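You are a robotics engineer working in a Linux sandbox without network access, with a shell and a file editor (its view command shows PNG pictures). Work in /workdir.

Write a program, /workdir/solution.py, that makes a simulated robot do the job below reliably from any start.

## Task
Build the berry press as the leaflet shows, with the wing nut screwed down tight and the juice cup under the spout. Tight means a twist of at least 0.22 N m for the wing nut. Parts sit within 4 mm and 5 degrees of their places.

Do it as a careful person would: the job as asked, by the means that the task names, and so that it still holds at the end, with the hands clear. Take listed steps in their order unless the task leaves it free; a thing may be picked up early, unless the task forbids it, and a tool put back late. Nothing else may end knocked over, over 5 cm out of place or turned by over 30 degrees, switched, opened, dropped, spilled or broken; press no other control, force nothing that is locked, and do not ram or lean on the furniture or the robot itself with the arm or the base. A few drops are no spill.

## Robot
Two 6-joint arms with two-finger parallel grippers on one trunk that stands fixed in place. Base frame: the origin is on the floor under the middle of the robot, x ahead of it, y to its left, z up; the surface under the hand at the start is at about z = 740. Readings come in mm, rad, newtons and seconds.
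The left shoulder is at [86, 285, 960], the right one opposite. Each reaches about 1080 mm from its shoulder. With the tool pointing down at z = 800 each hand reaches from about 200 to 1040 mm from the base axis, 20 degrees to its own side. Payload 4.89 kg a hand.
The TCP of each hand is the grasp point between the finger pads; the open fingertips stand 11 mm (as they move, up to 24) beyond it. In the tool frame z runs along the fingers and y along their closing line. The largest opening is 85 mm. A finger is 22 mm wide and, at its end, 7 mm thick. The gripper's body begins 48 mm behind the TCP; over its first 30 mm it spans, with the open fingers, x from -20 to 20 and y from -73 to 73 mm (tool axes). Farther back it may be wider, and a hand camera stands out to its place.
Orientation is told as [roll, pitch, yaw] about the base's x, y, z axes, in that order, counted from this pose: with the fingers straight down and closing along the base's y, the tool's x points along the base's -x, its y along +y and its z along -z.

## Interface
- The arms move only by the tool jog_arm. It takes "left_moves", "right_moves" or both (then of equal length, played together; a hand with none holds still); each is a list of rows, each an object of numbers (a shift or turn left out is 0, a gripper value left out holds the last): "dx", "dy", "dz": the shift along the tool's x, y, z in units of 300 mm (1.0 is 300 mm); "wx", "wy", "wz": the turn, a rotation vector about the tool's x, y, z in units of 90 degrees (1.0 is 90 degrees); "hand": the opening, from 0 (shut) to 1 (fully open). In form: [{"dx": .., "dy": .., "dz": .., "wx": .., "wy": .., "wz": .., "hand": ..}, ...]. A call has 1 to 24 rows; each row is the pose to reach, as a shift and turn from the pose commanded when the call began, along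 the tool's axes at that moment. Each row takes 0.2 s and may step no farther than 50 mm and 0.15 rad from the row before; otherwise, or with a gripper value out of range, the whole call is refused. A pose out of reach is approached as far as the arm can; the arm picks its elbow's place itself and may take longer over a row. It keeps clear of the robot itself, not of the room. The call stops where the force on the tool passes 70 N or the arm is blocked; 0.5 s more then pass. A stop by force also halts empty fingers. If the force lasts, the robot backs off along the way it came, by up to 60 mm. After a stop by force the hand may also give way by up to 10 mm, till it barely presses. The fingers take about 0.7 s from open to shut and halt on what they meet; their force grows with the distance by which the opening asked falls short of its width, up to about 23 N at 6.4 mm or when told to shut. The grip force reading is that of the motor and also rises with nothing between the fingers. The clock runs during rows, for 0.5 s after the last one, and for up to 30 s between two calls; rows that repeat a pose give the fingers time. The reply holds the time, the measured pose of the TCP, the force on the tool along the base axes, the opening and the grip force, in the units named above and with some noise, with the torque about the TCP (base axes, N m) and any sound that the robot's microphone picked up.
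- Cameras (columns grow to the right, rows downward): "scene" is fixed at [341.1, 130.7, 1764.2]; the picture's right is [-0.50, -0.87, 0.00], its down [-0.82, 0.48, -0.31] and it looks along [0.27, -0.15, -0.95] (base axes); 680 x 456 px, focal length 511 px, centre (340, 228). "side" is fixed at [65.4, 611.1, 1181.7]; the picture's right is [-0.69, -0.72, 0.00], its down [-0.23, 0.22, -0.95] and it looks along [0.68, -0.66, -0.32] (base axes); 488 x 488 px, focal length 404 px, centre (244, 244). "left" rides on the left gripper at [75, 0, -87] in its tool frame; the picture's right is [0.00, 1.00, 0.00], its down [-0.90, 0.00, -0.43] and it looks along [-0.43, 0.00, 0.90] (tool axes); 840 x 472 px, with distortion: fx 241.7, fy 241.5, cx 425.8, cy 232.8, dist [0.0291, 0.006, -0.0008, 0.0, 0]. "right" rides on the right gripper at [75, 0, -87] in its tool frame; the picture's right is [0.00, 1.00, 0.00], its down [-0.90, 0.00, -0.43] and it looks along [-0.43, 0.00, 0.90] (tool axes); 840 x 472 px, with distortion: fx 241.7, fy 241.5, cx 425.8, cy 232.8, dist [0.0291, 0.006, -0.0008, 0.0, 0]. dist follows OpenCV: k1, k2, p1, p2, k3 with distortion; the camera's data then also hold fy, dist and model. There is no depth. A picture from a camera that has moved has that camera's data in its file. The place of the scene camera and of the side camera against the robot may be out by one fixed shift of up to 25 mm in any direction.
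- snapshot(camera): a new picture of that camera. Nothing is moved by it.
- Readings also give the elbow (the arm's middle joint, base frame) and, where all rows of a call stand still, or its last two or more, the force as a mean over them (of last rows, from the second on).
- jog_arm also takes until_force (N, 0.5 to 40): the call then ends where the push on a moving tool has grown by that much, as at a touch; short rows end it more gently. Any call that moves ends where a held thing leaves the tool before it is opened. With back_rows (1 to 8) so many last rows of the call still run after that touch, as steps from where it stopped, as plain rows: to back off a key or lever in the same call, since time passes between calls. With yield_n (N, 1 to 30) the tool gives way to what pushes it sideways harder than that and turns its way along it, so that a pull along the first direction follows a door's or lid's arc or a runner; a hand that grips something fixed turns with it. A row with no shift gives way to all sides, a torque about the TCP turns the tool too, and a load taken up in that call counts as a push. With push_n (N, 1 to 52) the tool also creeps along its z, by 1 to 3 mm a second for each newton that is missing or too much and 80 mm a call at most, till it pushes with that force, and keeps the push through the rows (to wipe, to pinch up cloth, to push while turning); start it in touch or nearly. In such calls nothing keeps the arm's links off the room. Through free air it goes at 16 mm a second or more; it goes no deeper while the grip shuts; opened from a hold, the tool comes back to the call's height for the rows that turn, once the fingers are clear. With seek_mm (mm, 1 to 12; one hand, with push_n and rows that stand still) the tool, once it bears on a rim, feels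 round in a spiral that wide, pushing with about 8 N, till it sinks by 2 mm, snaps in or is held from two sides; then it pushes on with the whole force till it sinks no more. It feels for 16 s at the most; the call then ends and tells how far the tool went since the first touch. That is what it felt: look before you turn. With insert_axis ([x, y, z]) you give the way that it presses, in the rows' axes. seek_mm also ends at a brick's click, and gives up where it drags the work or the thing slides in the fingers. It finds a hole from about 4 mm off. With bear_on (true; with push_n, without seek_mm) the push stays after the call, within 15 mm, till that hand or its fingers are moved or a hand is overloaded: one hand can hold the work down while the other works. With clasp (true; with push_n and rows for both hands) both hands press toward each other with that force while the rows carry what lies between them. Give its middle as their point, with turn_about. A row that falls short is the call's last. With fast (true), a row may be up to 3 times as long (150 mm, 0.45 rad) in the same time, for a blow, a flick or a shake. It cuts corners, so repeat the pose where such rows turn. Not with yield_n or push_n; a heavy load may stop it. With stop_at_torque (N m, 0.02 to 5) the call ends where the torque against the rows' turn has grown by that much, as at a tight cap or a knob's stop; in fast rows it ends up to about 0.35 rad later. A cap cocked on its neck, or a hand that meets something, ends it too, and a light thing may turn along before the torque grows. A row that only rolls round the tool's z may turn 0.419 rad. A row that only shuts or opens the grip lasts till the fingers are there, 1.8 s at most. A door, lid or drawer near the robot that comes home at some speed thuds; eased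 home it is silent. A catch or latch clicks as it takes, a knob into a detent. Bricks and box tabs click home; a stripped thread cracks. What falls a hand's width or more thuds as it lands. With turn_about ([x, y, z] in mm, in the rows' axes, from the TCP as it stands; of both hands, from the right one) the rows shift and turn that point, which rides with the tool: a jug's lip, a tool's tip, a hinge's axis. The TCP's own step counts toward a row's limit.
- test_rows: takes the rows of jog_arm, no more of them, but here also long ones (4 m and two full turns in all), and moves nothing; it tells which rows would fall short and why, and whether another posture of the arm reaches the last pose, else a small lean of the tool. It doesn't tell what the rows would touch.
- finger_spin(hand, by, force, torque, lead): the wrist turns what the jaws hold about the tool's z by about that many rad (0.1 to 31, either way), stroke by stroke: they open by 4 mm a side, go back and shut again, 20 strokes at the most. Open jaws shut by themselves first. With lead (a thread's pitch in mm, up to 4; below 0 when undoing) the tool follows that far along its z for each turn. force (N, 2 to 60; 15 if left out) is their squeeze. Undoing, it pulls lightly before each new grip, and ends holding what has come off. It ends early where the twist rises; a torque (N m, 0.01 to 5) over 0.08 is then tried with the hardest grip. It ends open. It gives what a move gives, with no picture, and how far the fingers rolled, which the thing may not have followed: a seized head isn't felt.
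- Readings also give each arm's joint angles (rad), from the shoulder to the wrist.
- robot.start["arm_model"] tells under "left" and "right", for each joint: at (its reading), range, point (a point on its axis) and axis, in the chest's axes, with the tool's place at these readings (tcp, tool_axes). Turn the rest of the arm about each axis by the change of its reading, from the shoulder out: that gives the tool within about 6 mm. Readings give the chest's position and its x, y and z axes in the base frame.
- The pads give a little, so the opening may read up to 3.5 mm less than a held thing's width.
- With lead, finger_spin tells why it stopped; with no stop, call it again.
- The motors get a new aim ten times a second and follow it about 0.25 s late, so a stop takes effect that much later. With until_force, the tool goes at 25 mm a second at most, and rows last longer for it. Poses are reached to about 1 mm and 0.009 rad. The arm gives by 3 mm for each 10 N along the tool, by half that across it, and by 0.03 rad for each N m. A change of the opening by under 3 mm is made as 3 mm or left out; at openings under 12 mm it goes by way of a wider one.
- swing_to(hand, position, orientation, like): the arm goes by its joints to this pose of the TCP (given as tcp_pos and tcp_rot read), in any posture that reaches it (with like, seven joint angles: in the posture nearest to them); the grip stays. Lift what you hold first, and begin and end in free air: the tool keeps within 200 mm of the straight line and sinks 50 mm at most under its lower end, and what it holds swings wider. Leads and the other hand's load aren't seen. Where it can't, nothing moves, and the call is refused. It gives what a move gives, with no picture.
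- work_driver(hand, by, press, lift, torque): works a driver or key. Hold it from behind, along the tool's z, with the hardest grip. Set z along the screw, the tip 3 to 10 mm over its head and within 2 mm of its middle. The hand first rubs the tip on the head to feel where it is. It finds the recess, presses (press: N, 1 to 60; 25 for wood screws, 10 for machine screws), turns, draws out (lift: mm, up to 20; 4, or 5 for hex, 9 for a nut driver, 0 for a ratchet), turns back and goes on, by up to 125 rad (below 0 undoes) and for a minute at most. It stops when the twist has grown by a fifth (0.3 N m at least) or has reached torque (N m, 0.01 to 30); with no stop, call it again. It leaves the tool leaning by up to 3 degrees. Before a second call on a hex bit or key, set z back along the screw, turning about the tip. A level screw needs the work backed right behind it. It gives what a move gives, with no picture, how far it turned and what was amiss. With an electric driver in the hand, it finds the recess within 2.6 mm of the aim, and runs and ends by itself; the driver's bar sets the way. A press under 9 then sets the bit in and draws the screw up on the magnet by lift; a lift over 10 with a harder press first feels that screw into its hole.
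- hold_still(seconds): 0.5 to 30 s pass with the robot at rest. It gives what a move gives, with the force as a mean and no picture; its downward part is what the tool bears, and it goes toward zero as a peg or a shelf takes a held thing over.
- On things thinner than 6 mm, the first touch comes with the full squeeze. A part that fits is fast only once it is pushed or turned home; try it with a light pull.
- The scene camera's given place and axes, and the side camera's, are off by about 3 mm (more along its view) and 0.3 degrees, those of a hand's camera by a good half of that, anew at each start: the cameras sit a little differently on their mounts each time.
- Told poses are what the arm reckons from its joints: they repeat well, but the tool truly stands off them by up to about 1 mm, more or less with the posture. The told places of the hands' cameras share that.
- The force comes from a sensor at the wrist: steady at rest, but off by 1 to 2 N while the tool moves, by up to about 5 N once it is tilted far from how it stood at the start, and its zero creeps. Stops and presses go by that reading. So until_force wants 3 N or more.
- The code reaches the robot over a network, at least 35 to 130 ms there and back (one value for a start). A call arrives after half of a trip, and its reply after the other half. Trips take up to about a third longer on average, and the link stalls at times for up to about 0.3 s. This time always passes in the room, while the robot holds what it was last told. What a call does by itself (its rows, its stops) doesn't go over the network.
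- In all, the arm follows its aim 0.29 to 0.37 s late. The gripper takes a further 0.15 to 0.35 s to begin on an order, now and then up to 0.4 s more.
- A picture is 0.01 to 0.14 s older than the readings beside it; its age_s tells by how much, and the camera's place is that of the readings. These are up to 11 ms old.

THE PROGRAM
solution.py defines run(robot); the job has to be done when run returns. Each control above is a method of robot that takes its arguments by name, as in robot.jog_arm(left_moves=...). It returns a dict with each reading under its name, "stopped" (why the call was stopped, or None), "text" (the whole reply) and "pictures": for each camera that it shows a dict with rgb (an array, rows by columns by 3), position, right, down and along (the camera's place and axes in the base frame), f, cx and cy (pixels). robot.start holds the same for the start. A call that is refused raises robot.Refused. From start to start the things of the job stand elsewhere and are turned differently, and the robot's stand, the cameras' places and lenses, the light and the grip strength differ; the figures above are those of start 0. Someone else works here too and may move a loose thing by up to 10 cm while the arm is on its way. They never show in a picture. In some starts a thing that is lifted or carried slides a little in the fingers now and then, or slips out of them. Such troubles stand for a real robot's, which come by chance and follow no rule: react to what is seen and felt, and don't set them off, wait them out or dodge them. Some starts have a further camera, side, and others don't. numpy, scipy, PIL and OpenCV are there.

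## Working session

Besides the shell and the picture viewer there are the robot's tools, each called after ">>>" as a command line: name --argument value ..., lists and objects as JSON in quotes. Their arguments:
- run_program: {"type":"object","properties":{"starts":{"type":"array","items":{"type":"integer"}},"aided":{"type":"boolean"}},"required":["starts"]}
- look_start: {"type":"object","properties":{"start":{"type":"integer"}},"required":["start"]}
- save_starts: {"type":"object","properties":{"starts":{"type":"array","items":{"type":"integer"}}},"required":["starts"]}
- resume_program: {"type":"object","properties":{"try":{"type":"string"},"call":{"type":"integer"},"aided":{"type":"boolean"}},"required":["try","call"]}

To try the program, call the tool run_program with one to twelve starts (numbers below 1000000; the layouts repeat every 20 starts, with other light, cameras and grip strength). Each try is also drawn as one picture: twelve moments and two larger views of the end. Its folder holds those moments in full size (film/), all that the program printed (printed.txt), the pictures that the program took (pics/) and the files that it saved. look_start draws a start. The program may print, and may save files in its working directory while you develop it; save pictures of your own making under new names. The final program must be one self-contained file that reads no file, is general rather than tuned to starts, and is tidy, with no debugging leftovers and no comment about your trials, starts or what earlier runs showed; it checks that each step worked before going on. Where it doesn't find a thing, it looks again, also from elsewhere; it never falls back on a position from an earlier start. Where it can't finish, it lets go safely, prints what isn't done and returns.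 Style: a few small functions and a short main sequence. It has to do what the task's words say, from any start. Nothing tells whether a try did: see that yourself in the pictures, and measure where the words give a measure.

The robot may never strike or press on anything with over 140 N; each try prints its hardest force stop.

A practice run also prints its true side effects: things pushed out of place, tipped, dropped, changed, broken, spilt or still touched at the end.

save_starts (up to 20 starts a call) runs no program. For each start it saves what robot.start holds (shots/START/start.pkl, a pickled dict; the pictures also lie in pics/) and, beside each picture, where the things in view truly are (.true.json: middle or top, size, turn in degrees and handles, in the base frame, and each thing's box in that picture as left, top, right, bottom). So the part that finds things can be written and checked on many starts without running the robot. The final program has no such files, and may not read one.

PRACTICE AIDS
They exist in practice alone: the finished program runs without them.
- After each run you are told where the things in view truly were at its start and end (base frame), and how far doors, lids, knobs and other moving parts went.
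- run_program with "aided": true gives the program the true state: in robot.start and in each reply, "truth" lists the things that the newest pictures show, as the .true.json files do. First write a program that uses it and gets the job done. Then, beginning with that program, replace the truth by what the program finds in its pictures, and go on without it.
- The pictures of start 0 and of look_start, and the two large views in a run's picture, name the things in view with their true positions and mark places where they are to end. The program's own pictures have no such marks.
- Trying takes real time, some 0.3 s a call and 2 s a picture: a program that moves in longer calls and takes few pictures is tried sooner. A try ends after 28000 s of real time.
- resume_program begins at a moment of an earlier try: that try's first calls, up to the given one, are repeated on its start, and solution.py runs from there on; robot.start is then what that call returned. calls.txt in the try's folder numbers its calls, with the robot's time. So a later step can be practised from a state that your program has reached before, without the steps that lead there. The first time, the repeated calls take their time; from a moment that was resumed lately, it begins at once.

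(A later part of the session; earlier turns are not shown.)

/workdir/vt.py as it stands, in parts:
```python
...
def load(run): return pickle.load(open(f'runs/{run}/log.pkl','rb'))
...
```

View /workdir/v/a.png

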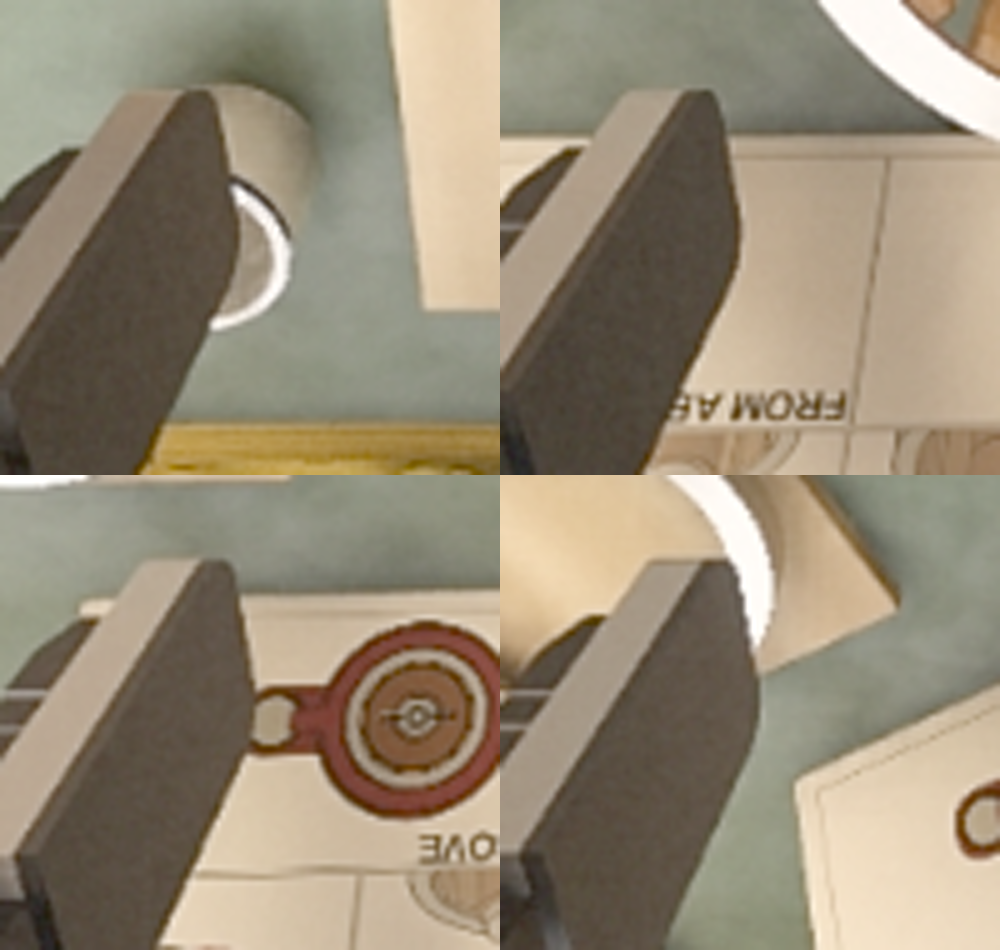

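```bash
cd /workdir && cat > /tmp/a.py <<'E'
import pickle,glob,numpy as np
for i in range(20):
    s=pickle.load(open(f'shots/{i}/start.pkl','rb')); print(i,np.round(s['left_tcp_pos']),np.round(s['left_tcp_rot'],1),np.round(s['right_tcp_pos']),np.round(s['right_tcp_rot'],1),s['left_grip_width'],list(s['pictures']))
for f in sorted(glob.glob('runs/00[78]*/trace.pkl')):
    T=pickle.load(open(f,'rb')); print(f[5:16],np.median([r['left_finger_force'] for r in T if 8<r['left_grip_width']<12] or [0]),np.median([r['right_finger_force'] for r in T if 40<r['right_grip_width']<50 and r['right_finger_force']>5] or [0]),end='; ')
E
python3 /tmp/a.py; grep -h "LOST\|SLID" runs/007*/notes.txt runs/007*/printed.txt runs/008*/notes.txt 2>/dev/null | cut -c1-200 | head -40
```

```text
0 [ 589.  387. 1051.] [0. 0. 0.] [ 579. -228. 1081.] [0. 0. 0.] 85.2 ['scene', 'right', 'left', 'side']
1 [ 489.  384. 1074.] [0. 0. 0.] [ 554.  -86. 1122.] [0. 0. 0.] 85.1 ['scene', 'right', 'left', 'side']
2 [ 506.  241. 1106.] [-0.  0.  0.] [ 521. -207. 1100.] [ 0. -0.  0.] 85.3 ['scene', 'right', 'left', 'side']
3 [ 594.  343. 1106.] [-0.  0.  0.] [ 550. -108. 1055.] [0. 0. 0.] 85.2 ['scene', 'right', 'left', 'side']
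4 [ 620.  350. 1047.] [ 0.  0. -0.] [ 565. -262. 1027.] [-0. -0. -0.] 85.3 ['scene', 'right', 'left', 'side']
5 [ 575.  281. 1060.] [ 0. -0.  0.] [ 549. -114. 1051.] [ 0. -0.  0.] 85.3 ['scene', 'right', 'left', 'side']
6 [ 655.  429. 1094.] [0. 0. 0.] [ 545. -133. 1099.] [ 0. -0. -0.] 85.3 ['scene', 'right', 'left', 'side']
7 [ 562.  390. 1035.] [0. 0. 0.] [ 624. -231. 1089.] [0. 0. 0.] 85.1 ['scene', 'right', 'left', 'side']
8 [ 510.  233. 1060.] [0. 0. 0.] [ 531. -179. 1112.] [0. 0. 0.] 85.1 ['scene', 'right', 'left', 'side']
9 [ 589.  397. 1109.] [0. 0. 0.] [ 548. -118. 1078.] [ 0. -0.  0.] 85.2 ['scene', 'right', 'left', 'side']
10 [ 615.  417. 1059.] [ 0. -0. -0.] [ 555.  -75. 1102.] [ 0. -0.  0.] 85.1 ['scene', 'right', 'left', 'side']
11 [ 543.  353. 1093.] [0. 0. 0.] [ 596.  -60. 1048.] [0. 0. 0.] 85.3 ['scene', 'right', 'left', 'side']
12 [ 382.  632. 1049.] [0. 0. 0.] [ 684. -319. 1070.] [-0. -0.  0.] 85.1 ['scene', 'right', 'left', 'side']
13 [ 382.  624. 1040.] [0. 0. 0.] [ 526. -194. 1117.] [ 0. -0.  0.] 85.1 ['scene', 'right', 'left', 'side']
14 [ 585.  355. 1096.] [0. 0. 0.] [ 594. -226. 1084.] [-0.  0.  0.] 85.0 ['scene', 'right', 'left', 'side']
15 [ 615.  373. 1098.] [0. 0. 0.] [ 554.  -77. 1079.] [-0. -0. -0.] 85.1 ['scene', 'right', 'left', 'side']
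16 [ 533.  411. 1065.] [0. 0. 0.] [ 554.  -92. 1035.] [ 0. -0. -0.] 85.3 ['scene', 'right', 'left', 'side']
17 [ 557.  345. 1110.] [0. 0. 0.] [ 622. -171. 1072.] [0. 0. 0.] 85.1 ['scene', 'right', 'left', 'side']
18 [ 520.  430. 1029.] [ 0. -0. -0.] [ 557.  -64. 1095.] [ 0. -0.  0.] 85.0 ['scene', 'right', 'left', 'side']
19 [ 618.  470. 1121.] [0. 0. 0.] [ 544. -136. 1104.] [0. 0. 0.] 85.1 ['scene', 'right', 'left', 'side']
007_start1/ 32.8 0.0; 007_start2/ 41.7 0.0; 007_start3/ 37.8 0.0; 007_start4/ 30.8 0.0; 008_start10 35.8 35.5; 008_start11 38.8 38.55; 008_start13 37.6 37.5; 008_start14 21.0 20.8; 008_start15 37.8 37.650000000000006; 008_start16 20.8 20.85; 008_start21 39.849999999999994 39.6; 008_start5/ 31.7 31.4; 008_start6/ 37.7 37.650000000000006; 008_start7/ 25.85 25.7; 008_start8/ 38.8 38.55; 008_start9/ 35.9 35.55; LOST 190.7 [ 831.3  323.5 1044.4] [0.339 0.003 0.004] F [-0.5  0.4 -0.3] T [-0.05 -0.06  0.  ] w 0.0 27.0 | heard: thud / stopped in row 7 (left hand): the held thing left the tool; the commanded pose
SLID spacer block 0 91.8 [-0.7  0.1 19.8] [-0.5 -0.3 24.2] 0
SLID stave 1 201.4 [ 0.4  0.7 61.8] [ 0.3  0.1 63.9] 0
SLID stave 9 229.9 [ 0.7  0.1 61. ] [-0.8  0.6 63.1] 0
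SLID hoop 0 82.1 [ 0.1 60.9 20. ] [ 0.2 59.9 32.2] 5
SLID hoop 0 85.4 [ 0.2 59.9 32.2] [ 0.1 60.4 31.6] 4
LOST pressing board 0 start 73.4 [569.4 -54.5 999.9] now 78.9 [ 646.9 -162.   809.8] path [[647.0, -162.0, 1000.0], [647.0, -162.0, 807.0]] [648.0, -164.0, 769.0] 0 -> [648.0, -164.0, 769.0] -90.0 0
SLID stave 4 283.0 [-0.4  0.4 61. ] [-0.9  0.2 64.1] 1
```

```bash
cd /workdir && ls && cat src/a_head.py
```

```text
body.py
left0.pkl
lib0.py
lib1.py
lib2.py
lib3.py
meas.py
pics
right0.pkl
runs
shots
solution.py
src
start0
t_dims.py
t_parts.py
tr.py
truth.py
v
vt.py
"""Builds the berry press: board, staves, hoop, spacers, washer, wing nut and cup.

Things are found by fitting their outlines to the edges in the hand cameras' pictures.
Lengths are in mm and angles in rad. A pose is a 4x4 matrix in the base frame; a thing's
origin is the middle of its underside, and the x axis of the press runs along its spout.
"""
from collections import namedtuple
from itertools import product

import cv2
import numpy as np
from numpy.linalg import inv, norm
from scipy.spatial.transform import Rotation

TABLE, TRAY = 740.0, 752.0
UP = np.array([0.0, 0.0, 1.0])

# rings: (radius, height) of the round edges seen from above; foot: radius of the underside;
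# width: what the jaws close on; clear: how far above the underside the fingertips stay.
Kind = namedtuple("Kind", "name radius height rings foot width clear")
BOARD = Kind("pressing board", 49, 34, ((21.2, 34), (6.7, 34), (48.5, 13.8)), 48.8, 44, 18)
HOOP = Kind("hoop", 68, 19, ((67.5, 18.7), (54.9, 18.7)), 67.6, 13, 7)
SPACER = Kind("spacer", 24, 28, ((23.6, 28), (8.9, 28), (6.9, 25.8)), 24.0, 47, 5)
WASHER = Kind("washer", 19, 10, ((18.5, 9.7), (8.1, 9.7)), 19.2, 37, 1.5)
NUT = Kind("wing nut", 36, 29, ((12.5, 20), (8.0, 20)), 13.0, 25, 3)
CUP = Kind("cup", 28, 42, ((27.1, 42.4), (24.4, 42.4)), 25.5, 53, 14)
KINDS = (BOARD, HOOP, SPACER, WASHER, NUT, CUP)

# The press, with heights above the table.
FLOOR, ROD_TOP, STAVE_TOP, TONGUE = 84, 236, 172, 5
POCKET_RADIUS, CUP_DISTANCE = 55.8, 136.3
STAVE = np.array([22.0, 10.0, 110.0])
SOCKETS = [(x, y) for y in (-67.5, -22.5, 22.5, 67.5) for x in (-75, 0, 75)]


class Trouble(Exception):
    """A step went wrong in a way that another attempt may mend."""


# ---------------------------------------------------------------- geometry

def frame(at=(0, 0, 0), turn=(0, 0, 0)):
    pose = np.eye(4)
    pose[:3, :3], pose[:3, 3] = Rotation.from_rotvec(turn).as_matrix(), at
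    return pose


def upright(at, yaw=0.0):
    return frame(at, yaw * UP)


def apply(pose, points):
    return np.asarray(points, float) @ pose[:3, :3].T + pose[:3, 3]


def shifted(pose, by):
    return frame(by) @ pose


def nudged(pose, step):
    """The pose shifted by step[:3] and turned about its own origin by step[3:]."""
    return frame(pose[:3, 3] + step[:3], step[3:]) @ shifted(pose, -pose[:3, 3])


def yaw_of(pose):
    return np.arctan2(pose[1, 0], pose[0, 0])


def tilt_of(pose):
    """The level rotation vector that takes the vertical into the pose's z axis."""
    axis = np.cross(UP, pose[:3, 2])
    return axis * np.arctan2(norm(axis), pose[2, 2]) / max(norm(axis), 1e-9)


def apart(a, b):
    return norm(a[:2, 3] - b[:2, 3])


def wrap(angle, period=2 * np.pi):
    return (angle + period / 2) % period - period / 2


# ---------------------------------------------------------------- outlines
# An outline is an (n, 2, 3) array of short strokes along a thing's edges. A shape is a
# function that gives the outline seen from an eye, both in the thing's own frame.

def arc(radius, z, count, middle=0.0, half=np.pi):
    angle = middle + half * (2 * (np.arange(count) + 0.5) / count - 1)[:, None] + [0, 0.01]
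    return np.stack([radius * np.cos(angle), radius * np.sin(angle), np.full_like(angle, z)], -1)


def line(a, b, count):
    along = ((np.arange(count) + 1) / (count + 1))[:, None] + [0, 0.01]
    return np.array(a) + along[..., None] * np.subtract(b, a)


def rectangle(x, y, z, x_count, y_count):
    return np.vstack([line((-x, s * y, z), (x, s * y, z), x_count) for s in (-1, 1)]
                     + [line((s * x, -y, z), (s * x, y, z), y_count) for s in (-1, 1)])


def cylinder(radius, low, high):
    return np.vstack([arc(radius, z, 20)[:, 0] for z in (low, high)])


def box(size):
    return np.array(list(product((-0.5, 0.5), (-0.5, 0.5), (0, 1)))) * size


def ring_outline(kind):
    return np.vstack([arc(radius, z, int(14 + radius / 2)) for radius, z in kind.rings])


def part_shape(kind):
    def shape(eye):
        parts = [ring_outline(kind)]
        spread = np.hypot(*eye[:2])
        if spread > kind.foot + 0.2 * eye[2]:
            half = 0.75 * np.arccos(kind.foot / spread)
            parts.append(arc(kind.foot, 0.3, 10, np.arctan2(eye[1], eye[0]), half))
        if kind is NUT:
            parts += [line((13 * s, y, 18), (30 * s, y, 29), 4) for s in (-1, 1) for y in (-3, 3)]
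        return np.vstack(parts)
    return shape


def press_shape(eye):
    sector = np.vstack([rectangle(5.1, 11.05, FLOOR, 2, 3) + [POCKET_RADIUS, 0, 0],
                        line((69.6, -18.6, FLOOR), (69.6, 18.6, FLOOR), 5)])
    parts = [apply(upright((0, 0, 0), k * np.pi / 6), sector) for k in range(12)]
    parts += [arc(radius, 75.4, 60, np.pi, np.pi - 0.3) for radius in (91.9, 94.8)]
    parts += [line((100, y, 4.6), (136, y, 4.6), 8) for y in (-34.2, 34.2)]
    return np.vstack(parts + [arc(34.2, 4.6, 24, 0, np.pi / 2) + [136, 0, 0]])


def stave_top():
    return rectangle(10.5, 4.6, STAVE[2] - 0.3, 4, 2)


def rack_shape(sockets):
    outline = np.vstack([rectangle(110, 92.4, 0, 30, 30)] + [stave_top() + [x, y, 0] for x, y in sockets])
    return lambda eye: outline


# ---------------------------------------------------------------- pictures

def fingertip(width):
    """How far the fingertips stand beyond the TCP at this opening."""
    return np.sqrt(57.15 ** 2 - (width / 2 - 5.2) ** 2) - 32.4


def sample(image, pixels):
    flat = np.clip(pixels, -9, 2000).astype(np.float32).reshape(-1, pixels.shape[-2], 2)
    values = cv2.remap(image, flat, None, cv2.INTER_LINEAR, borderMode=cv2.BORDER_REPLICATE)
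    return values.reshape(pixels.shape[:-1] + image.shape[2:])


def edge_field(image, grain):
    """Two channels: the cosine and sine of twice the edges' direction, faded where they are faint."""
    gx, gy = (cv2.Sobel(image, cv2.CV_32F, *order, scale=1 / 8) for order in ((1, 0), (0, 1)))
    xx, yy, xy = (gx * gx).sum(2), (gy * gy).sum(2), (gx * gy).sum(2)
    return np.dstack([yy - xx, -2 * xy]) / (xx + yy + np.float32(grain ** 2))[..., None]


def doubled(strokes):
    angle = 2 * np.arctan2(*np.moveaxis(strokes[..., 1, :2] - strokes[..., 0, :2], -1, 0)[::-1])
    return np.stack([np.cos(angle), np.sin(angle)], -1)


class View:
    """A hand camera's picture, with a map of what is hidden in it."""

    def __init__(self, picture, arm):
        self.arm, self.lens, self.tool = arm, picture, arm.pose
        self.image = cv2.GaussianBlur(np.sqrt(picture["rgb"].astype(np.float32) / 255), (0, 0), 0.6)
        self.grain = max(0.015, 2.5 * np.median(norm(np.diff(self.image, axis=0), axis=2)))
        self.field = edge_field(self.image, self.grain)
        axes = np.array([picture["right"], picture["down"], picture["along"]]).T
        self.told = frame(picture["position"], Rotation.from_matrix(axes).as_rotvec())
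        self.cover = np.zeros(self.image.shape[:2], np.float32)
        self.cover[:3] = self.cover[375:] = self.cover[:, :3] = self.cover[:, -3:] = 9999
        half, tip = arm.width / 2, fingertip(arm.width)
        for side in (-1, 1):
            profile = ((half - 0.5, 1), (half + 8, 1), (half + 15, -22), (half + 15, -40), (half - 0.5, -40))
            self.hide(apply(arm.pose, [(x, side * y, tip + z) for x in (-12, 12) for y, z in profile]), 9999)
            links = [(-8, half + 3, -42), (-8, half + 29, -49), (11, half, -38), (40, half + 75, -50), (60, half / 2, -45)]
            self.hide(apply(arm.pose, [(x, side * y, tip + z) for x, y, z in links]), 9999)

    @property
    def camera(self):
        return self.told @ self.arm.mount

    def project(self, points, camera=None):
        local = apply(inv(self.camera if camera is None else camera), points)
        x, y = np.moveaxis(local[..., :2] / np.maximum(local[..., 2:], 1), -1, 0)
        k1, k2, p1, p2, k3 = self.lens["dist"]
        r = x * x + y * y
        gain = 1 + r * (k1 + r * (k2 + r * k3))
        u = x * gain + 2 * p1 * x * y + p2 * (r + 2 * x * x)
        v = y * gain + 2 * p2 * x * y + p1 * (r + 2 * y * y)
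        return np.stack([self.lens["f"] * u + self.lens["cx"], self.lens["fy"] * v + self.lens["cy"]], -1)

    def hide(self, corners, below=None):
        """Marks a convex body as hiding what lies lower than it."""
        mask = np.zeros(self.cover.shape, np.uint8)
        hull = cv2.convexHull(np.clip(self.project(corners), -3000, 3000).round().astype(np.int32))
        cv2.fillConvexPoly(mask, hull, 1)
        below = corners[:, 2].min() + 1 if below is None else below
        self.cover = np.maximum(self.cover, cv2.dilate(mask, None) * np.float32(below))

    def sees(self, points):
        return sample(self.cover, self.project(points)) < points[..., 2]

    def outline(self, shape, pose):
        """The strokes of the shape that are in sight, in its own frame, and their share of all."""
        strokes = shape(apply(inv(pose), self.camera[:3, 3]))
        seen = self.sees(apply(pose, strokes[:, 0]))
        return strokes[seen], seen.mean()

    def contrast(self, strokes):
        """From -1 to 1: how well the picture's edges run along each stroke."""
        pixels = self.project(strokes)
        return (sample(self.field, pixels[..., 0, :]) * doubled(pixels)).sum(-1)

    def colour(self, points):
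        return np.median(sample(self.image, self.project(points)), 0) ** 2

    def edges(self, strokes, reach):
        """The strongest edge across each stroke: its pixel, its normal and whether there is one."""
        start, end = np.moveaxis(self.project(strokes), 1, 0)
        normal = (end - start)[:, ::-1] * [-1, 1] / norm(end - start, axis=1)[:, None]
        offsets = np.arange(-reach - 1, reach + 1.1, 0.25)
        profile = sample(self.image, start[:, None] + offsets[:, None] * normal[:, None])
        slope, offsets = norm(profile[:, 6:] - profile[:, :-6], axis=2) / 1.5, offsets[3:-3]
        peak = (slope[:, 1:-1] >= slope[:, :-2]) & (slope[:, 1:-1] > slope[:, 2:])
        rank = peak * slope[:, 1:-1] * np.exp(-(offsets[1:-1] / reach) ** 2)
        best, rows = rank.argmax(1) + 1, np.arange(len(strokes))
        before, top, after = (slope[rows, best + k] for k in (-1, 0, 1))
        offset = offsets[best] + 0.25 * np.clip((before - after) / (2 * (before - 2 * top + after) - 1e-9), -1, 1)
        return start + offset[:, None] * normal, normal, (rank.max(1) > 0) & (top > 0.7 * self.grain)


class Plan:
    """A view redrawn as seen from straight above, for sliding outlines over an area."""
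    STEP, BORDER = 1.4, 100

    def __init__(self, view, middle, span):
        self.view, self.fields = view, {}
        self.x, self.y = (m + self.STEP * np.arange(-int(s / self.STEP) - self.BORDER, int(s / self.STEP) + self.BORDER)
                          for m, s in zip(middle, span))

    def field(self, z):
        if z not in self.fields:
            x, y = np.meshgrid(self.x[::4], self.y[::4])
            coarse = self.view.project(np.dstack([x, y, np.full_like(x, z)])).clip(-99, 2000).astype(np.float32)
            pixels = cv2.warpAffine(coarse, np.diag([4.0, 4, 1])[:2], (len(self.x), len(self.y)))
            field = edge_field(sample(self.view.image, pixels), 1.5 * self.view.grain)
            self.fields[z] = cv2.split(field * (sample(self.view.cover, pixels) < z)[..., None])
        return self.fields[z]

    def search(self, outline, poses, count):
        """The poses, each slid level to where the outline matches best: so many places, best first."""
        b, scores = self.BORDER, []
        for pose in poses:
            strokes = apply(pose, outline)
            score = np.zeros((len(self.y) - 2 * b, len(self.x) - 2 * b), np.float32)
            for (x, y, z), weights in zip(strokes[:, 0], doubled(strokes)):
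                column, row = b + round(x / self.STEP), b + round(y / self.STEP)
                for channel, weight in zip(self.field(2 * round(z / 2)), weights):
                    cv2.scaleAdd(channel[row:row + score.shape[0], column:column + score.shape[1]], weight, score, score)
            scores.append(score)
        best = np.max(scores, 0)
        rows, columns = np.nonzero((best == cv2.dilate(best, np.ones((15, 15)))) & (best > 0.15 * len(outline)))
        peaks = sorted(zip(rows, columns), key=lambda peak: -best[peak])[:count]
        return [shifted(poses[np.argmax([s[r, c] for s in scores])], (self.x[b + c], self.y[b + r], 0)) for r, c in peaks]


# ---------------------------------------------------------------- fitting
# How far a fit may be expected to move a pose: x, y, z and the turns about them.
FLAT = (20, 20, 0, 0, 0, 0.3)
LOOSE = (20, 20, 6, 0.2, 0.2, 0.3)
MOUNT = (2, 2, 2, 0.004, 0.004, 0.004)


def fit(views, shape, pose, spread=FLAT, reaches=(3, 2, 1.5, 1.2), calibrate=False):
    """Draws the shape onto the views' edges; with calibrate, the camera's mount is fitted as well."""
    arm = views[0].arm
    mount, scale = arm.mount, np.r_[spread, np.multiply(MOUNT, calibrate)]
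    free = np.flatnonzero(scale)
    state = np.zeros(12)
    for reach in reaches:
        found = []
        for view in views:
            strokes = view.outline(shape, nudged(pose, state[:6]))[0]
            if len(strokes):
                pixels, normals, real = view.edges(apply(nudged(pose, state[:6]), strokes), reach)
                found.append((view, strokes[real, 0], pixels[real], normals[real]))

        def misses(trial):
            now, sits = nudged(pose, trial[:6]), nudged(mount, trial[6:])
            return np.concatenate([[]] + [((view.project(apply(now, points), view.told @ sits) - pixels) * normals).sum(1)
                                          for view, points, pixels, normals in found])

        for _ in range(3):
            miss = misses(state)
            slopes = np.array([misses(state + 1e-4 * scale * np.eye(12)[k]) - miss for k in free]) / 1e-4
            weighted = slopes / (1 + (miss / (0.3 * reach)) ** 2) / (0.5 * reach) ** 2
            pull = weighted @ miss + state[free] / scale[free]
            state[free] -= scale[free] * np.linalg.solve(weighted @ slopes.T + np.eye(len(free)), pull)
        arm.mount = nudged(mount, state[6:])
    return nudged(pose, state[:6])


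def quality(view, shape, pose, least=0.35):
    """The mean contrast along the shape's outline; 0 if too little of it is in sight."""
    strokes, share = view.outline(shape, pose)
    return view.contrast(apply(pose, strokes)).mean() if share >= least else 0.0


def slide(view, shape, pose, span, axes=np.eye(3)[:2]):
    """The pose shifted along two axes, by up to span, to where the outline matches best."""
    strokes = view.outline(shape, pose)[0]
    if not len(strokes):
        return pose
    shifts = np.array(list(product(np.linspace(-span, span, 17), repeat=2))) @ axes
    scores = view.contrast(apply(pose, strokes) + shifts[:, None, None]).mean(1)
    return shifted(pose, shifts[scores.argmax()])


def spin(view, shape, pose, angles):
    """The pose turned about its z axis by that angle at which the outline matches best."""
    return max((pose @ upright((0, 0, 0), a) for a in angles), key=lambda p: quality(view, shape, p, 0.1))


# ---------------------------------------------------------------- finding things

def resting_poses(kind):
    """The ways a part may stand: flat on the table or the tray, or tipped over the tray's edge."""
    poses = [frame((0, 0, TABLE)), frame((0, 0, TRAY))]
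    for run, k in product((1.25, 1.9), range(4)):
        tilt = np.arcsin((TRAY - TABLE) / (run * max(kind.foot, 18)))
        axis = np.array([np.cos(k * np.pi / 2), np.sin(k * np.pi / 2), 0])
        poses.append(frame((0, 0, TABLE + kind.foot * np.sin(tilt)), tilt * axis))
    return poses


def settle(views, kind, pose):
    """Fits a loose part, as standing flat unless it is clearly tipped."""
    shape = part_shape(kind)
    if kind is NUT:
        pose = spin(views[-1], shape, pose, np.arange(0, np.pi, 0.08))
    spin_free = (1, 1, 1, 1, 1, kind is NUT)
    tipped = fit(views, shape, pose, np.multiply(LOOSE, spin_free))
    top = apply(tipped, (0, 0, kind.rings[0][1]))
    sight = top - views[-1].camera[:3, 3]
    options = [(tipped, -0.03 if norm(tilt_of(tipped)) > 4 / kind.radius else -0.15)]
    for z in (TABLE, TRAY):
        at = top + sight * (z + kind.rings[0][1] - top[2]) / sight[2]
        options.append((fit(views, shape, upright((*at[:2], z), yaw_of(tipped)), np.multiply(FLAT, spin_free)), 0))
    return max(options, key=lambda o: o[1] + np.mean([quality(v, shape, o[0]) for v in views]))[0]


def face_colour(view, kind, pose):
    (outer, z), (inner, _) = kind.rings[:2]
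    return view.colour(apply(pose, arc((outer + inner) / 2, z, 24)[:, 0]))
```

```bash
cd /workdir && cat lib3.py && cat body.py && cat t_parts.py
```

```text
import numpy as np, cv2, pickle, time
from scipy.spatial.transform import Rotation as Rot
DOWN=np.diag([-1.,1.,-1.]); UP=np.array([0,0,1.]); norm=np.linalg.norm
def turn(v): return Rot.from_rotvec(v).as_matrix()
def ori(yaw,lean=(0,0)): return turn([lean[0],lean[1],0])@turn([0,0,yaw])@DOWN
def split(R):
    z=-R[:,2]; ax=np.cross(UP,z); s=norm(ax); lean=ax*(np.arctan2(s,z[2])/s if s>1e-9 else 0)
    M=turn(-lean)@R@DOWN; return np.r_[np.arctan2(M[1,0],M[0,0]),lean[:2]]
LOG={}; TRACE=[]; OUT=[]
def note(*a): OUT.append(' '.join(map(str,a))); open('notes.txt','w').write('\n'.join(OUT)+'\n')
class Hand:
    def __init__(s,robot,name):
        s.robot=robot; s.name=name; s.side=1 if name=='left' else -1; s.base=np.array([60,420*s.side,960.]); s.take(robot.start)
    def take(s,r):
        n=s.name; s.r=r
        s.pos=np.array(r[n+'_tcp_pos'],float); s.R=Rot.from_euler('xyz',r[n+'_tcp_rot']).as_matrix()@DOWN; s.ang=split(s.R); s.j=r[n+'_joint angles']
        s.force=np.array(r[n+'_wrist_force']); s.torque=np.array(r[n+'_ft_torque']); s.width=r[n+'_grip_width']; s.ff=r[n+'_finger_force']
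        TRACE.append({k:v for k,v in r.items() if k!='pictures'}); return r
    def stretch(s,p,R):
        w=p-242*R[:,2]-s.base; a=np.arctan2(w[1],w[0])+s.side*np.arcsin(134/np.hypot(*w[:2]))
        e=np.array([np.cos(a),np.sin(a),0]); n=np.cross(UP,e); a5=np.cross(R[:,2],n); q=w-100*a5/norm(a5)
        return np.hypot(q@e,q[2])
    def reach(s,p,R):
        d=p-s.base; ax=np.cross(d,UP); ax/=norm(ax)
        for a in np.arange(0,0.9,0.005):
            Q=turn(ax*a)@R
            if s.stretch(p,Q)<811: break
        return Q
    def jog(s,rows,**k): return s.take(s.robot.jog_arm(**{s.name+'_moves':rows},**k))
    def row(s,p,R,hand=None):
        d=s.R.T@(p-s.pos)/300; w=Rot.from_matrix(s.R.T@R).as_rotvec()/(np.pi/2)
        r=dict(zip(('dx','dy','dz','wx','wy','wz'),map(float,np.r_[d,w])))
        if hand is not None: r['hand']=hand/85
        return r
    def move(s,p,yaw=None,lean=(0,0),hand=None,step=46,rest=1,**k):
        a=np.r_[s.pos,s.ang]; b=np.r_[p,s.ang[0] if yaw is None else yaw,lean]
        pose=lambda t:((q:=a+(b-a)*t)[:3],s.reach(q[:3],ori(q[3],q[4:])))
        T=np.linspace(0,1,21); P=[(s.pos,s.R)]+[pose(t) for t in T[1:]]
        c=np.cumsum([0]+[max(norm(B[0]-A[0])/step,Rot.from_matrix(A[1].T@B[1]).magnitude()/.13,1e-6) for A,B in zip(P,P[1:])])
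        n=int(np.ceil(c[-1]))+(2 if c[-1]>.3 and step>20 else 0); i=np.arange(n)+.5; w=np.cumsum(np.minimum(1,np.minimum(i,n-i)/2) if step>20 else np.ones(n))
        poses=[pose(t) for t in np.interp(w/w[-1]*c[-1],c,T)]
        for i in range(0,n,22):
            rows=[s.row(q,R,hand) for q,R in poses[i:i+22]]
            r=s.jog(rows+rows[-1:]*rest,**k)
            if r['stopped']: s.say('STOPPED'); return r
        if not k:
            if norm(p-s.pos)>1.5: r=s.jog([s.row(*poses[-1])]*2)
            assert norm(p-s.pos)<5,(p,s.pos,r['text'])
        return r
    def up(s,z,**k): return s.move(np.r_[s.pos[:2],z],**k)
    def feel(s,z,f,**k): return s.up(z,step=5,until_force=f,**k)
    def grip(s,w,n=1): return s.jog([{'hand':w/85}]*n)
    def snap(s,name,cam=None):
        cam=cam or s.name; r=s.robot.snapshot(camera=cam)
        p=dict(r['pictures'][cam]); p['tcp']=(s.pos,s.R); p['width']=s.width; p['truth']=r.get('truth'); LOG[name]=p; return p
    def say(s,t=''): note(len(TRACE),t,s.r['time'],s.pos,s.ang.round(3),'F',s.force,'T',s.torque,'w',s.width,s.ff,'|',' / '.join(l[:200] for l in s.r['text'].split('\n') if not l.startswith(('left','right','chest','time'))))
def run(robot):
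    t0=time.time()
    try: main(robot)
    finally: pickle.dump(LOG,open('log.pkl','wb')); pickle.dump(TRACE,open('trace.pkl','wb')); print('real',round(time.time()-t0), time.strftime('%X'))
def unit(a): return np.array([np.cos(a),np.sin(a)])
def things(h,name): return [t for t in h.r['truth'] if t['name']==name]
def press(h):
    b=things(h,'press base')[0]; a=np.radians(b['yaw']); return np.array(b['centre'][:2])-37.5*unit(a),a
def half(a): return (a+np.pi/2)%np.pi-np.pi/2
def main(robot):
    L=Hand(robot,'left'); R=Hand(robot,'right')
    c=np.array([728.,125.3]); a=np.radians(-89.3); q=np.array([810.3,-389.7])
    R.grip(85); R.up(1030); R.snap('nut_done')
    def lean(yaw,p): return -p*np.array([-np.sin(yaw),np.cos(yaw)])
    R.move(np.r_[q,1000],yaw=0,lean=lean(0,.25),hand=78); R.up(772,lean=lean(0,.25)); R.snap('cup_pre'); R.grip(0); R.say('grip'); R.up(900,lean=lean(0,.25)); R.snap('cup_held')
    y=1.2; l=lean(y,.25)
    R.move(np.r_[c+190*unit(a),900],yaw=y,lean=l); R.up(779.5,lean=l); R.snap('cup_front'); R.move(np.r_[c+136.5*unit(a),779.5],lean=l,step=10,until_force=4); R.say('in')
    R.feel(770,3,lean=l); R.say('down'); R.grip(72); R.snap('cup_down'); R.move(np.r_[R.pos[:2]+10*unit(a),830],lean=l); R.move(np.r_[c+170*unit(a),900],lean=l); R.snap('cup_done'); R.snap('side','side')
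    R.move([600,-250,1030],yaw=0)
import sys,time,pickle,glob; sys.path.insert(0,'/workdir')
exec(open('src/a_head.py').read())
from vt import grid
class FA:
    def __init__(s,p): s.pose=frame(p['tcp'][0],Rotation.from_matrix(p['tcp'][1]).as_rotvec()); s.width=p['width']; s.mount=np.eye(4)
def mk(p): return View(p,FA(p))
def draw(v,items,s=2,box=None):
    im=cv2.resize(v.lens['rgb'][...,::-1],None,fx=s,fy=s,interpolation=cv2.INTER_CUBIC)
    for shape,pose,txt in items:
        st=v.outline(shape,pose)[0]
        for q in (v.project(apply(pose,st[:,0]))+.5)*s-.5: cv2.circle(im,tuple(np.round(q).astype(int)),1 if s>1.9 else 0,(255,255,0),-1)
        q=v.project(pose[:3,3])*s; cv2.putText(im,txt,(int(q[0])-15,int(q[1])),0,.4,(255,255,255))
    return im if box is None else im[int(box[1]*s):int(box[3]*s),int(box[0]*s):int(box[2]*s)]
if __name__=='__main__':
  for run in sys.argv[1:]:
    l=pickle.load(open(f'runs/{run}/log.pkl','rb'))
    for k in('survey1',):
        v=mk(l[k]); t0=time.time(); plan=Plan(v,v.camera[:2,3]+[60,0],(220,260)); print(run,k,'grain %.3f'%v.grain)
        for kind in KINDS:
            c=plan.search(ring_outline(kind),resting_poses(kind),6 if kind is SPACER else 4); out=[]
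            for p in c:
                p=settle([v],kind,p); col=face_colour(v,kind,p)
                out.append('%.2f(%d,%d,%d t%d rg%.2f bg%.2f g%.2f)'%(quality(v,part_shape(kind),p),*p[:3,3],np.degrees(norm(tilt_of(p))),col[0]/col[1],col[2]/col[1],col[1]))
            print('  ',kind.name[:6],*out)
        print(time.time()-t0)
```

```bash
cd /workdir && cat vt.py truth.py tr.py && ls runs && ls shots/0 shots/0/pics && cat shots/0/pics/*scene*.true.json | head -c 3000; ls runs/008_start5 runs/008_start5/pics | head -60
```

```text
import pickle,cv2,numpy as np
def load(run): return pickle.load(open(f'runs/{run}/log.pkl','rb'))
def crop(p,box,s=3,rot=False,gain=1.0):
    x0,y0,x1,y1=box; im=p['rgb'][y0:y1,x0:x1,::-1]
    im=cv2.resize(im,None,fx=s,fy=s,interpolation=cv2.INTER_CUBIC)
    im=np.clip(im.astype(float)*gain,0,255).astype(np.uint8)
    return im[::-1,::-1].copy() if rot else im
def grid(ims,cols):
    h=max(i.shape[0] for i in ims); w=max(i.shape[1] for i in ims); rows=(len(ims)+cols-1)//cols
    out=np.zeros((rows*h,cols*w,3),np.uint8)
    for j,im in enumerate(ims):
        if im.ndim==2: im=cv2.cvtColor(im,cv2.COLOR_GRAY2BGR)
        out[(j//cols)*h:(j//cols)*h+im.shape[0],(j%cols)*w:(j%cols)*w+im.shape[1]]=im
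    return out
from scipy.spatial.transform import Rotation as Rot
class Cam:
    def __init__(s,p,corr=None):
        s.p=p; s.o=np.array(p['position'],float); A=np.array([p['right'],p['down'],p['along']],float).T
        u,_,vt=np.linalg.svd(A); s.A=u@vt
        if corr is not None:
            s.o=s.o+s.A@np.array(corr[:3]); s.A=s.A@Rot.from_rotvec(corr[3:6]).as_matrix()
        s.K=np.array([[p['f'],0,p['cx']],[0,p.get('fy',p['f']),p['cy']],[0,0,1.]]); s.d=np.array(p.get('dist',np.zeros(5)),float)
    def proj(s,P):
        q=(np.asarray(P,float)-s.o)@s.A; x=q[...,0]/q[...,2]; y=q[...,1]/q[...,2]; r=x*x+y*y
        k1,k2,p1,p2,k3=s.d; g=1+r*(k1+r*(k2+r*k3))
        return np.stack([s.K[0,0]*(x*g+2*p1*x*y+p2*(r+2*x*x))+s.K[0,2],s.K[1,1]*(y*g+p1*(r+2*y*y)+2*p2*x*y)+s.K[1,2]],-1)
    def ray(s,uv):
        n=cv2.undistortPoints(np.array(uv,float).reshape(-1,1,2),s.K,s.d).reshape(-1,2)
        d=np.c_[n,np.ones(len(n))]@s.A.T; return d/np.linalg.norm(d,axis=1)[:,None]
    def onz(s,uv,z):
        d=s.ray(uv); return s.o+d*((z-s.o[2])/d[:,2])[:,None]
    def ortho(s,c,z,half,res):
        g=np.arange(-half,half,res); X,Y=np.meshgrid(c[0]+g,c[1]+g,indexing='ij')
        uv=s.proj(np.stack([X,Y,np.full_like(X,z)],-1)).astype(np.float32)
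        return cv2.remap(s.p['rgb'],uv[...,0],uv[...,1],cv2.INTER_CUBIC)
def tri(cams,uvs):
    A=np.zeros((3,3)); b=np.zeros(3)
    for c,uv in zip(cams,uvs):
        d=c.ray([uv])[0]; M=np.eye(3)-np.outer(d,d); A+=M; b+=M@c.o
    return np.linalg.solve(A,b)
import json,glob,numpy as np
def truth(i):
    seen={}
    for f in glob.glob(f'shots/{i}/pics/*.true.json'):
        for t in json.load(open(f))['things']: seen[(t['name'],tuple(t['centre']))]=t
    T=list(seen.values()); b=[t for t in T if t['name']=='press base'][0]; a=np.radians(b['yaw'])
    rod=np.array(b['centre'][:2])-37.5*np.array([np.cos(a),np.sin(a)])
    return dict(rod=rod,yaw=a,staves=[t for t in T if t['name']=='stave'],**{t['name'].split()[0]:t for t in T if t['name'] not in('stave','press base')})
if __name__=='__main__':
    Lb=np.array([60,420]); Rb=np.array([60,-420]); n=np.linalg.norm
    for i in range(20):
        t=truth(i); st=np.array([s['centre'][:2] for s in t['staves']])
        print(i,t['rod'].round(),'rod L %d R %d'%(n(t['rod']-Lb),n(t['rod']-Rb)),'staves L max %d'%n(st-Lb,axis=1).max(),*['%s L %d R %d |'%(k,n(np.array(t[k]['centre'][:2])-Lb),n(np.array(t[k]['centre'][:2])-Rb)) for k in('hoop','pressing','spacer')], 'rack gap',round(st[:,1].min()-t['rod'][1]))
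import pickle,sys
T=pickle.load(open(f'runs/{sys.argv[1]}/trace.pkl','rb')); n=sys.argv[2]; a=int(sys.argv[3]); b=int(sys.argv[4]) if len(sys.argv)>4 else None
for i,r in list(enumerate(T))[a:b]: print(i,r['time'],r[n+'_tcp_pos'],r[n+'_tcp_rot'],'F',r[n+'_wrist_force'],'T',r[n+'_ft_torque'],r[n+'_grip_width'],r[n+'_finger_force'],' / '.join(l[:150] for l in r['text'].split('\n') if not l.startswith(('left','right','chest','time'))))
002_start0
003_start0
004_start0
005_start0
006_start0
007_start1
007_start2
007_start3
007_start4
008_start10
008_start11
008_start13
008_start14
008_start15
008_start16
008_start21
008_start5
008_start6
008_start7
008_start8
008_start9
009_start0
010_start0
011_start0
012_start0
013_start0
014_start0
015_start0
016_start0
shots/0:
pics
start.pkl

shots/0/pics:
000_left.json
000_left.png
000_left.true.json
000_right.json
000_right.png
000_right.true.json
000_scene.json
000_scene.png
000_scene.true.json
000_side.json
000_side.png
000_side.true.json
{"time_s": 0.0, "things": [{"name": "press base", "centre": [729.0, 88.0, 858.0], "size": [265.0, 190.0, 236.0], "yaw": -89.0, "tilt": 0, "foot_top_z": [740.0, 976.0], "box": [192, 178, 320, 272]}, {"name": "stave", "centre": [637.0, 408.0, 807.0], "size": [10.0, 22.0, 110.0], "yaw": -90.0, "tilt": 0, "foot_top_z": [752.0, 862.0], "box": [110, 330, 138, 345]}, {"name": "stave", "centre": [637.0, 362.0, 807.0], "size": [10.0, 22.0, 110.0], "yaw": -90.0, "tilt": 0, "foot_top_z": [752.0, 862.0], "box": [134, 314, 160, 333]}, {"name": "stave", "centre": [637.0, 317.0, 807.0], "size": [10.0, 22.0, 110.0], "yaw": -90.0, "tilt": 0, "foot_top_z": [752.0, 862.0], "box": [157, 302, 182, 321]}, {"name": "stave", "centre": [637.0, 272.0, 807.0], "size": [10.0, 22.0, 110.0], "yaw": -90.0, "tilt": 0, "foot_top_z":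 [752.0, 862.0], "box": [180, 289, 203, 310]}, {"name": "stave", "centre": [712.0, 408.0, 807.0], "size": [10.0, 22.0, 110.0], "yaw": -90.0, "tilt": 0, "foot_top_z": [752.0, 862.0], "box": [94, 290, 123, 309]}, {"name": "stave", "centre": [712.0, 362.0, 807.0], "size": [10.0, 22.0, 110.0], "yaw": -90.0, "tilt": 0, "foot_top_z": [752.0, 862.0], "box": [118, 278, 145, 299]}, {"name": "stave", "centre": [712.0, 317.0, 807.0], "size": [10.0, 22.0, 110.0], "yaw": -90.0, "tilt": 0, "foot_top_z": [752.0, 862.0], "box": [141, 266, 166, 288]}, {"name": "stave", "centre": [712.0, 272.0, 807.0], "size": [10.0, 22.0, 110.0], "yaw": -90.0, "tilt": 0, "foot_top_z": [752.0, 862.0], "box": [164, 254, 187, 277]}, {"name": "stave", "centre": [787.0, 408.0, 807.0], "size": [10.0, 22.0, 110.0], "yaw": -90.0, "tilt": 0, "foot_top_z": [752.0, 862.0], "box": [79, 255, 109, 278]}, {"name": "stave", "centre": [787.0, 362.0, 807.0], "size": [10.0, 22.0, 110.0], "yaw": -90.0, "tilt": 0, "foot_top_z": [752.0, 862.0], "box": [102, 244, 130, 267]}, {"name": "stave", "centre": [787.0, 317.0, 807.0], "size": [10.0, 22.0, 110.0], "yaw": -90.0, "tilt": 0, "foot_top_z": [752.0, 862.0], "box": [125, 232, 151, 256]}, {"name": "stave", "centre": [787.0, 272.0, 807.0], "size": [10.0, 22.0, 110.0], "yaw": -90.0, "tilt": 0, "foot_top_z": [752.0, 862.0], "box": [147, 221, 171, 245]}, {"name": "hoop", "centre": [784.0, -180.0, 761.0], "size": [135.0, 135.0, 19.0], "yaw": -90.0, "tilt": 0, "foot_top_z": [752.0, 771.0], "box": [328, 115, 390, 174]}, {"name": "pressing board", "centre": [647.0, -162.0, 769.0], "size": [98.0, 98.0, 34.0], "yaw": -90.0, "tilt": 0, "foot_top_z": [752.0, 786.0], "box": [361, 176, 408, 222]}, {"name": "spacer block", "centre": [599.0, -284.0, 766.0], "size": [48.0, 46.0, 28.0], "yaw": -165.0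, "tilt": 0, "foot_top_z": [752.0, 780.0], "box": [433, 176, 459, 202]}]}runs/008_start5:
calls.txt
film
film.png
log.pkl
pics
printed.txt
solution.py
trace.pkl

runs/008_start5/pics:
000_left.json
000_left.png
000_right.json
000_right.png
000_scene.json
000_scene.png
000_side.json
000_side.png
002_right.json
002_right.png
004_right.json
004_right.png
005_scene.json
005_scene.png
080_left.json
080_left.png
081_scene.json
081_scene.png
194_left.json
194_left.png
```

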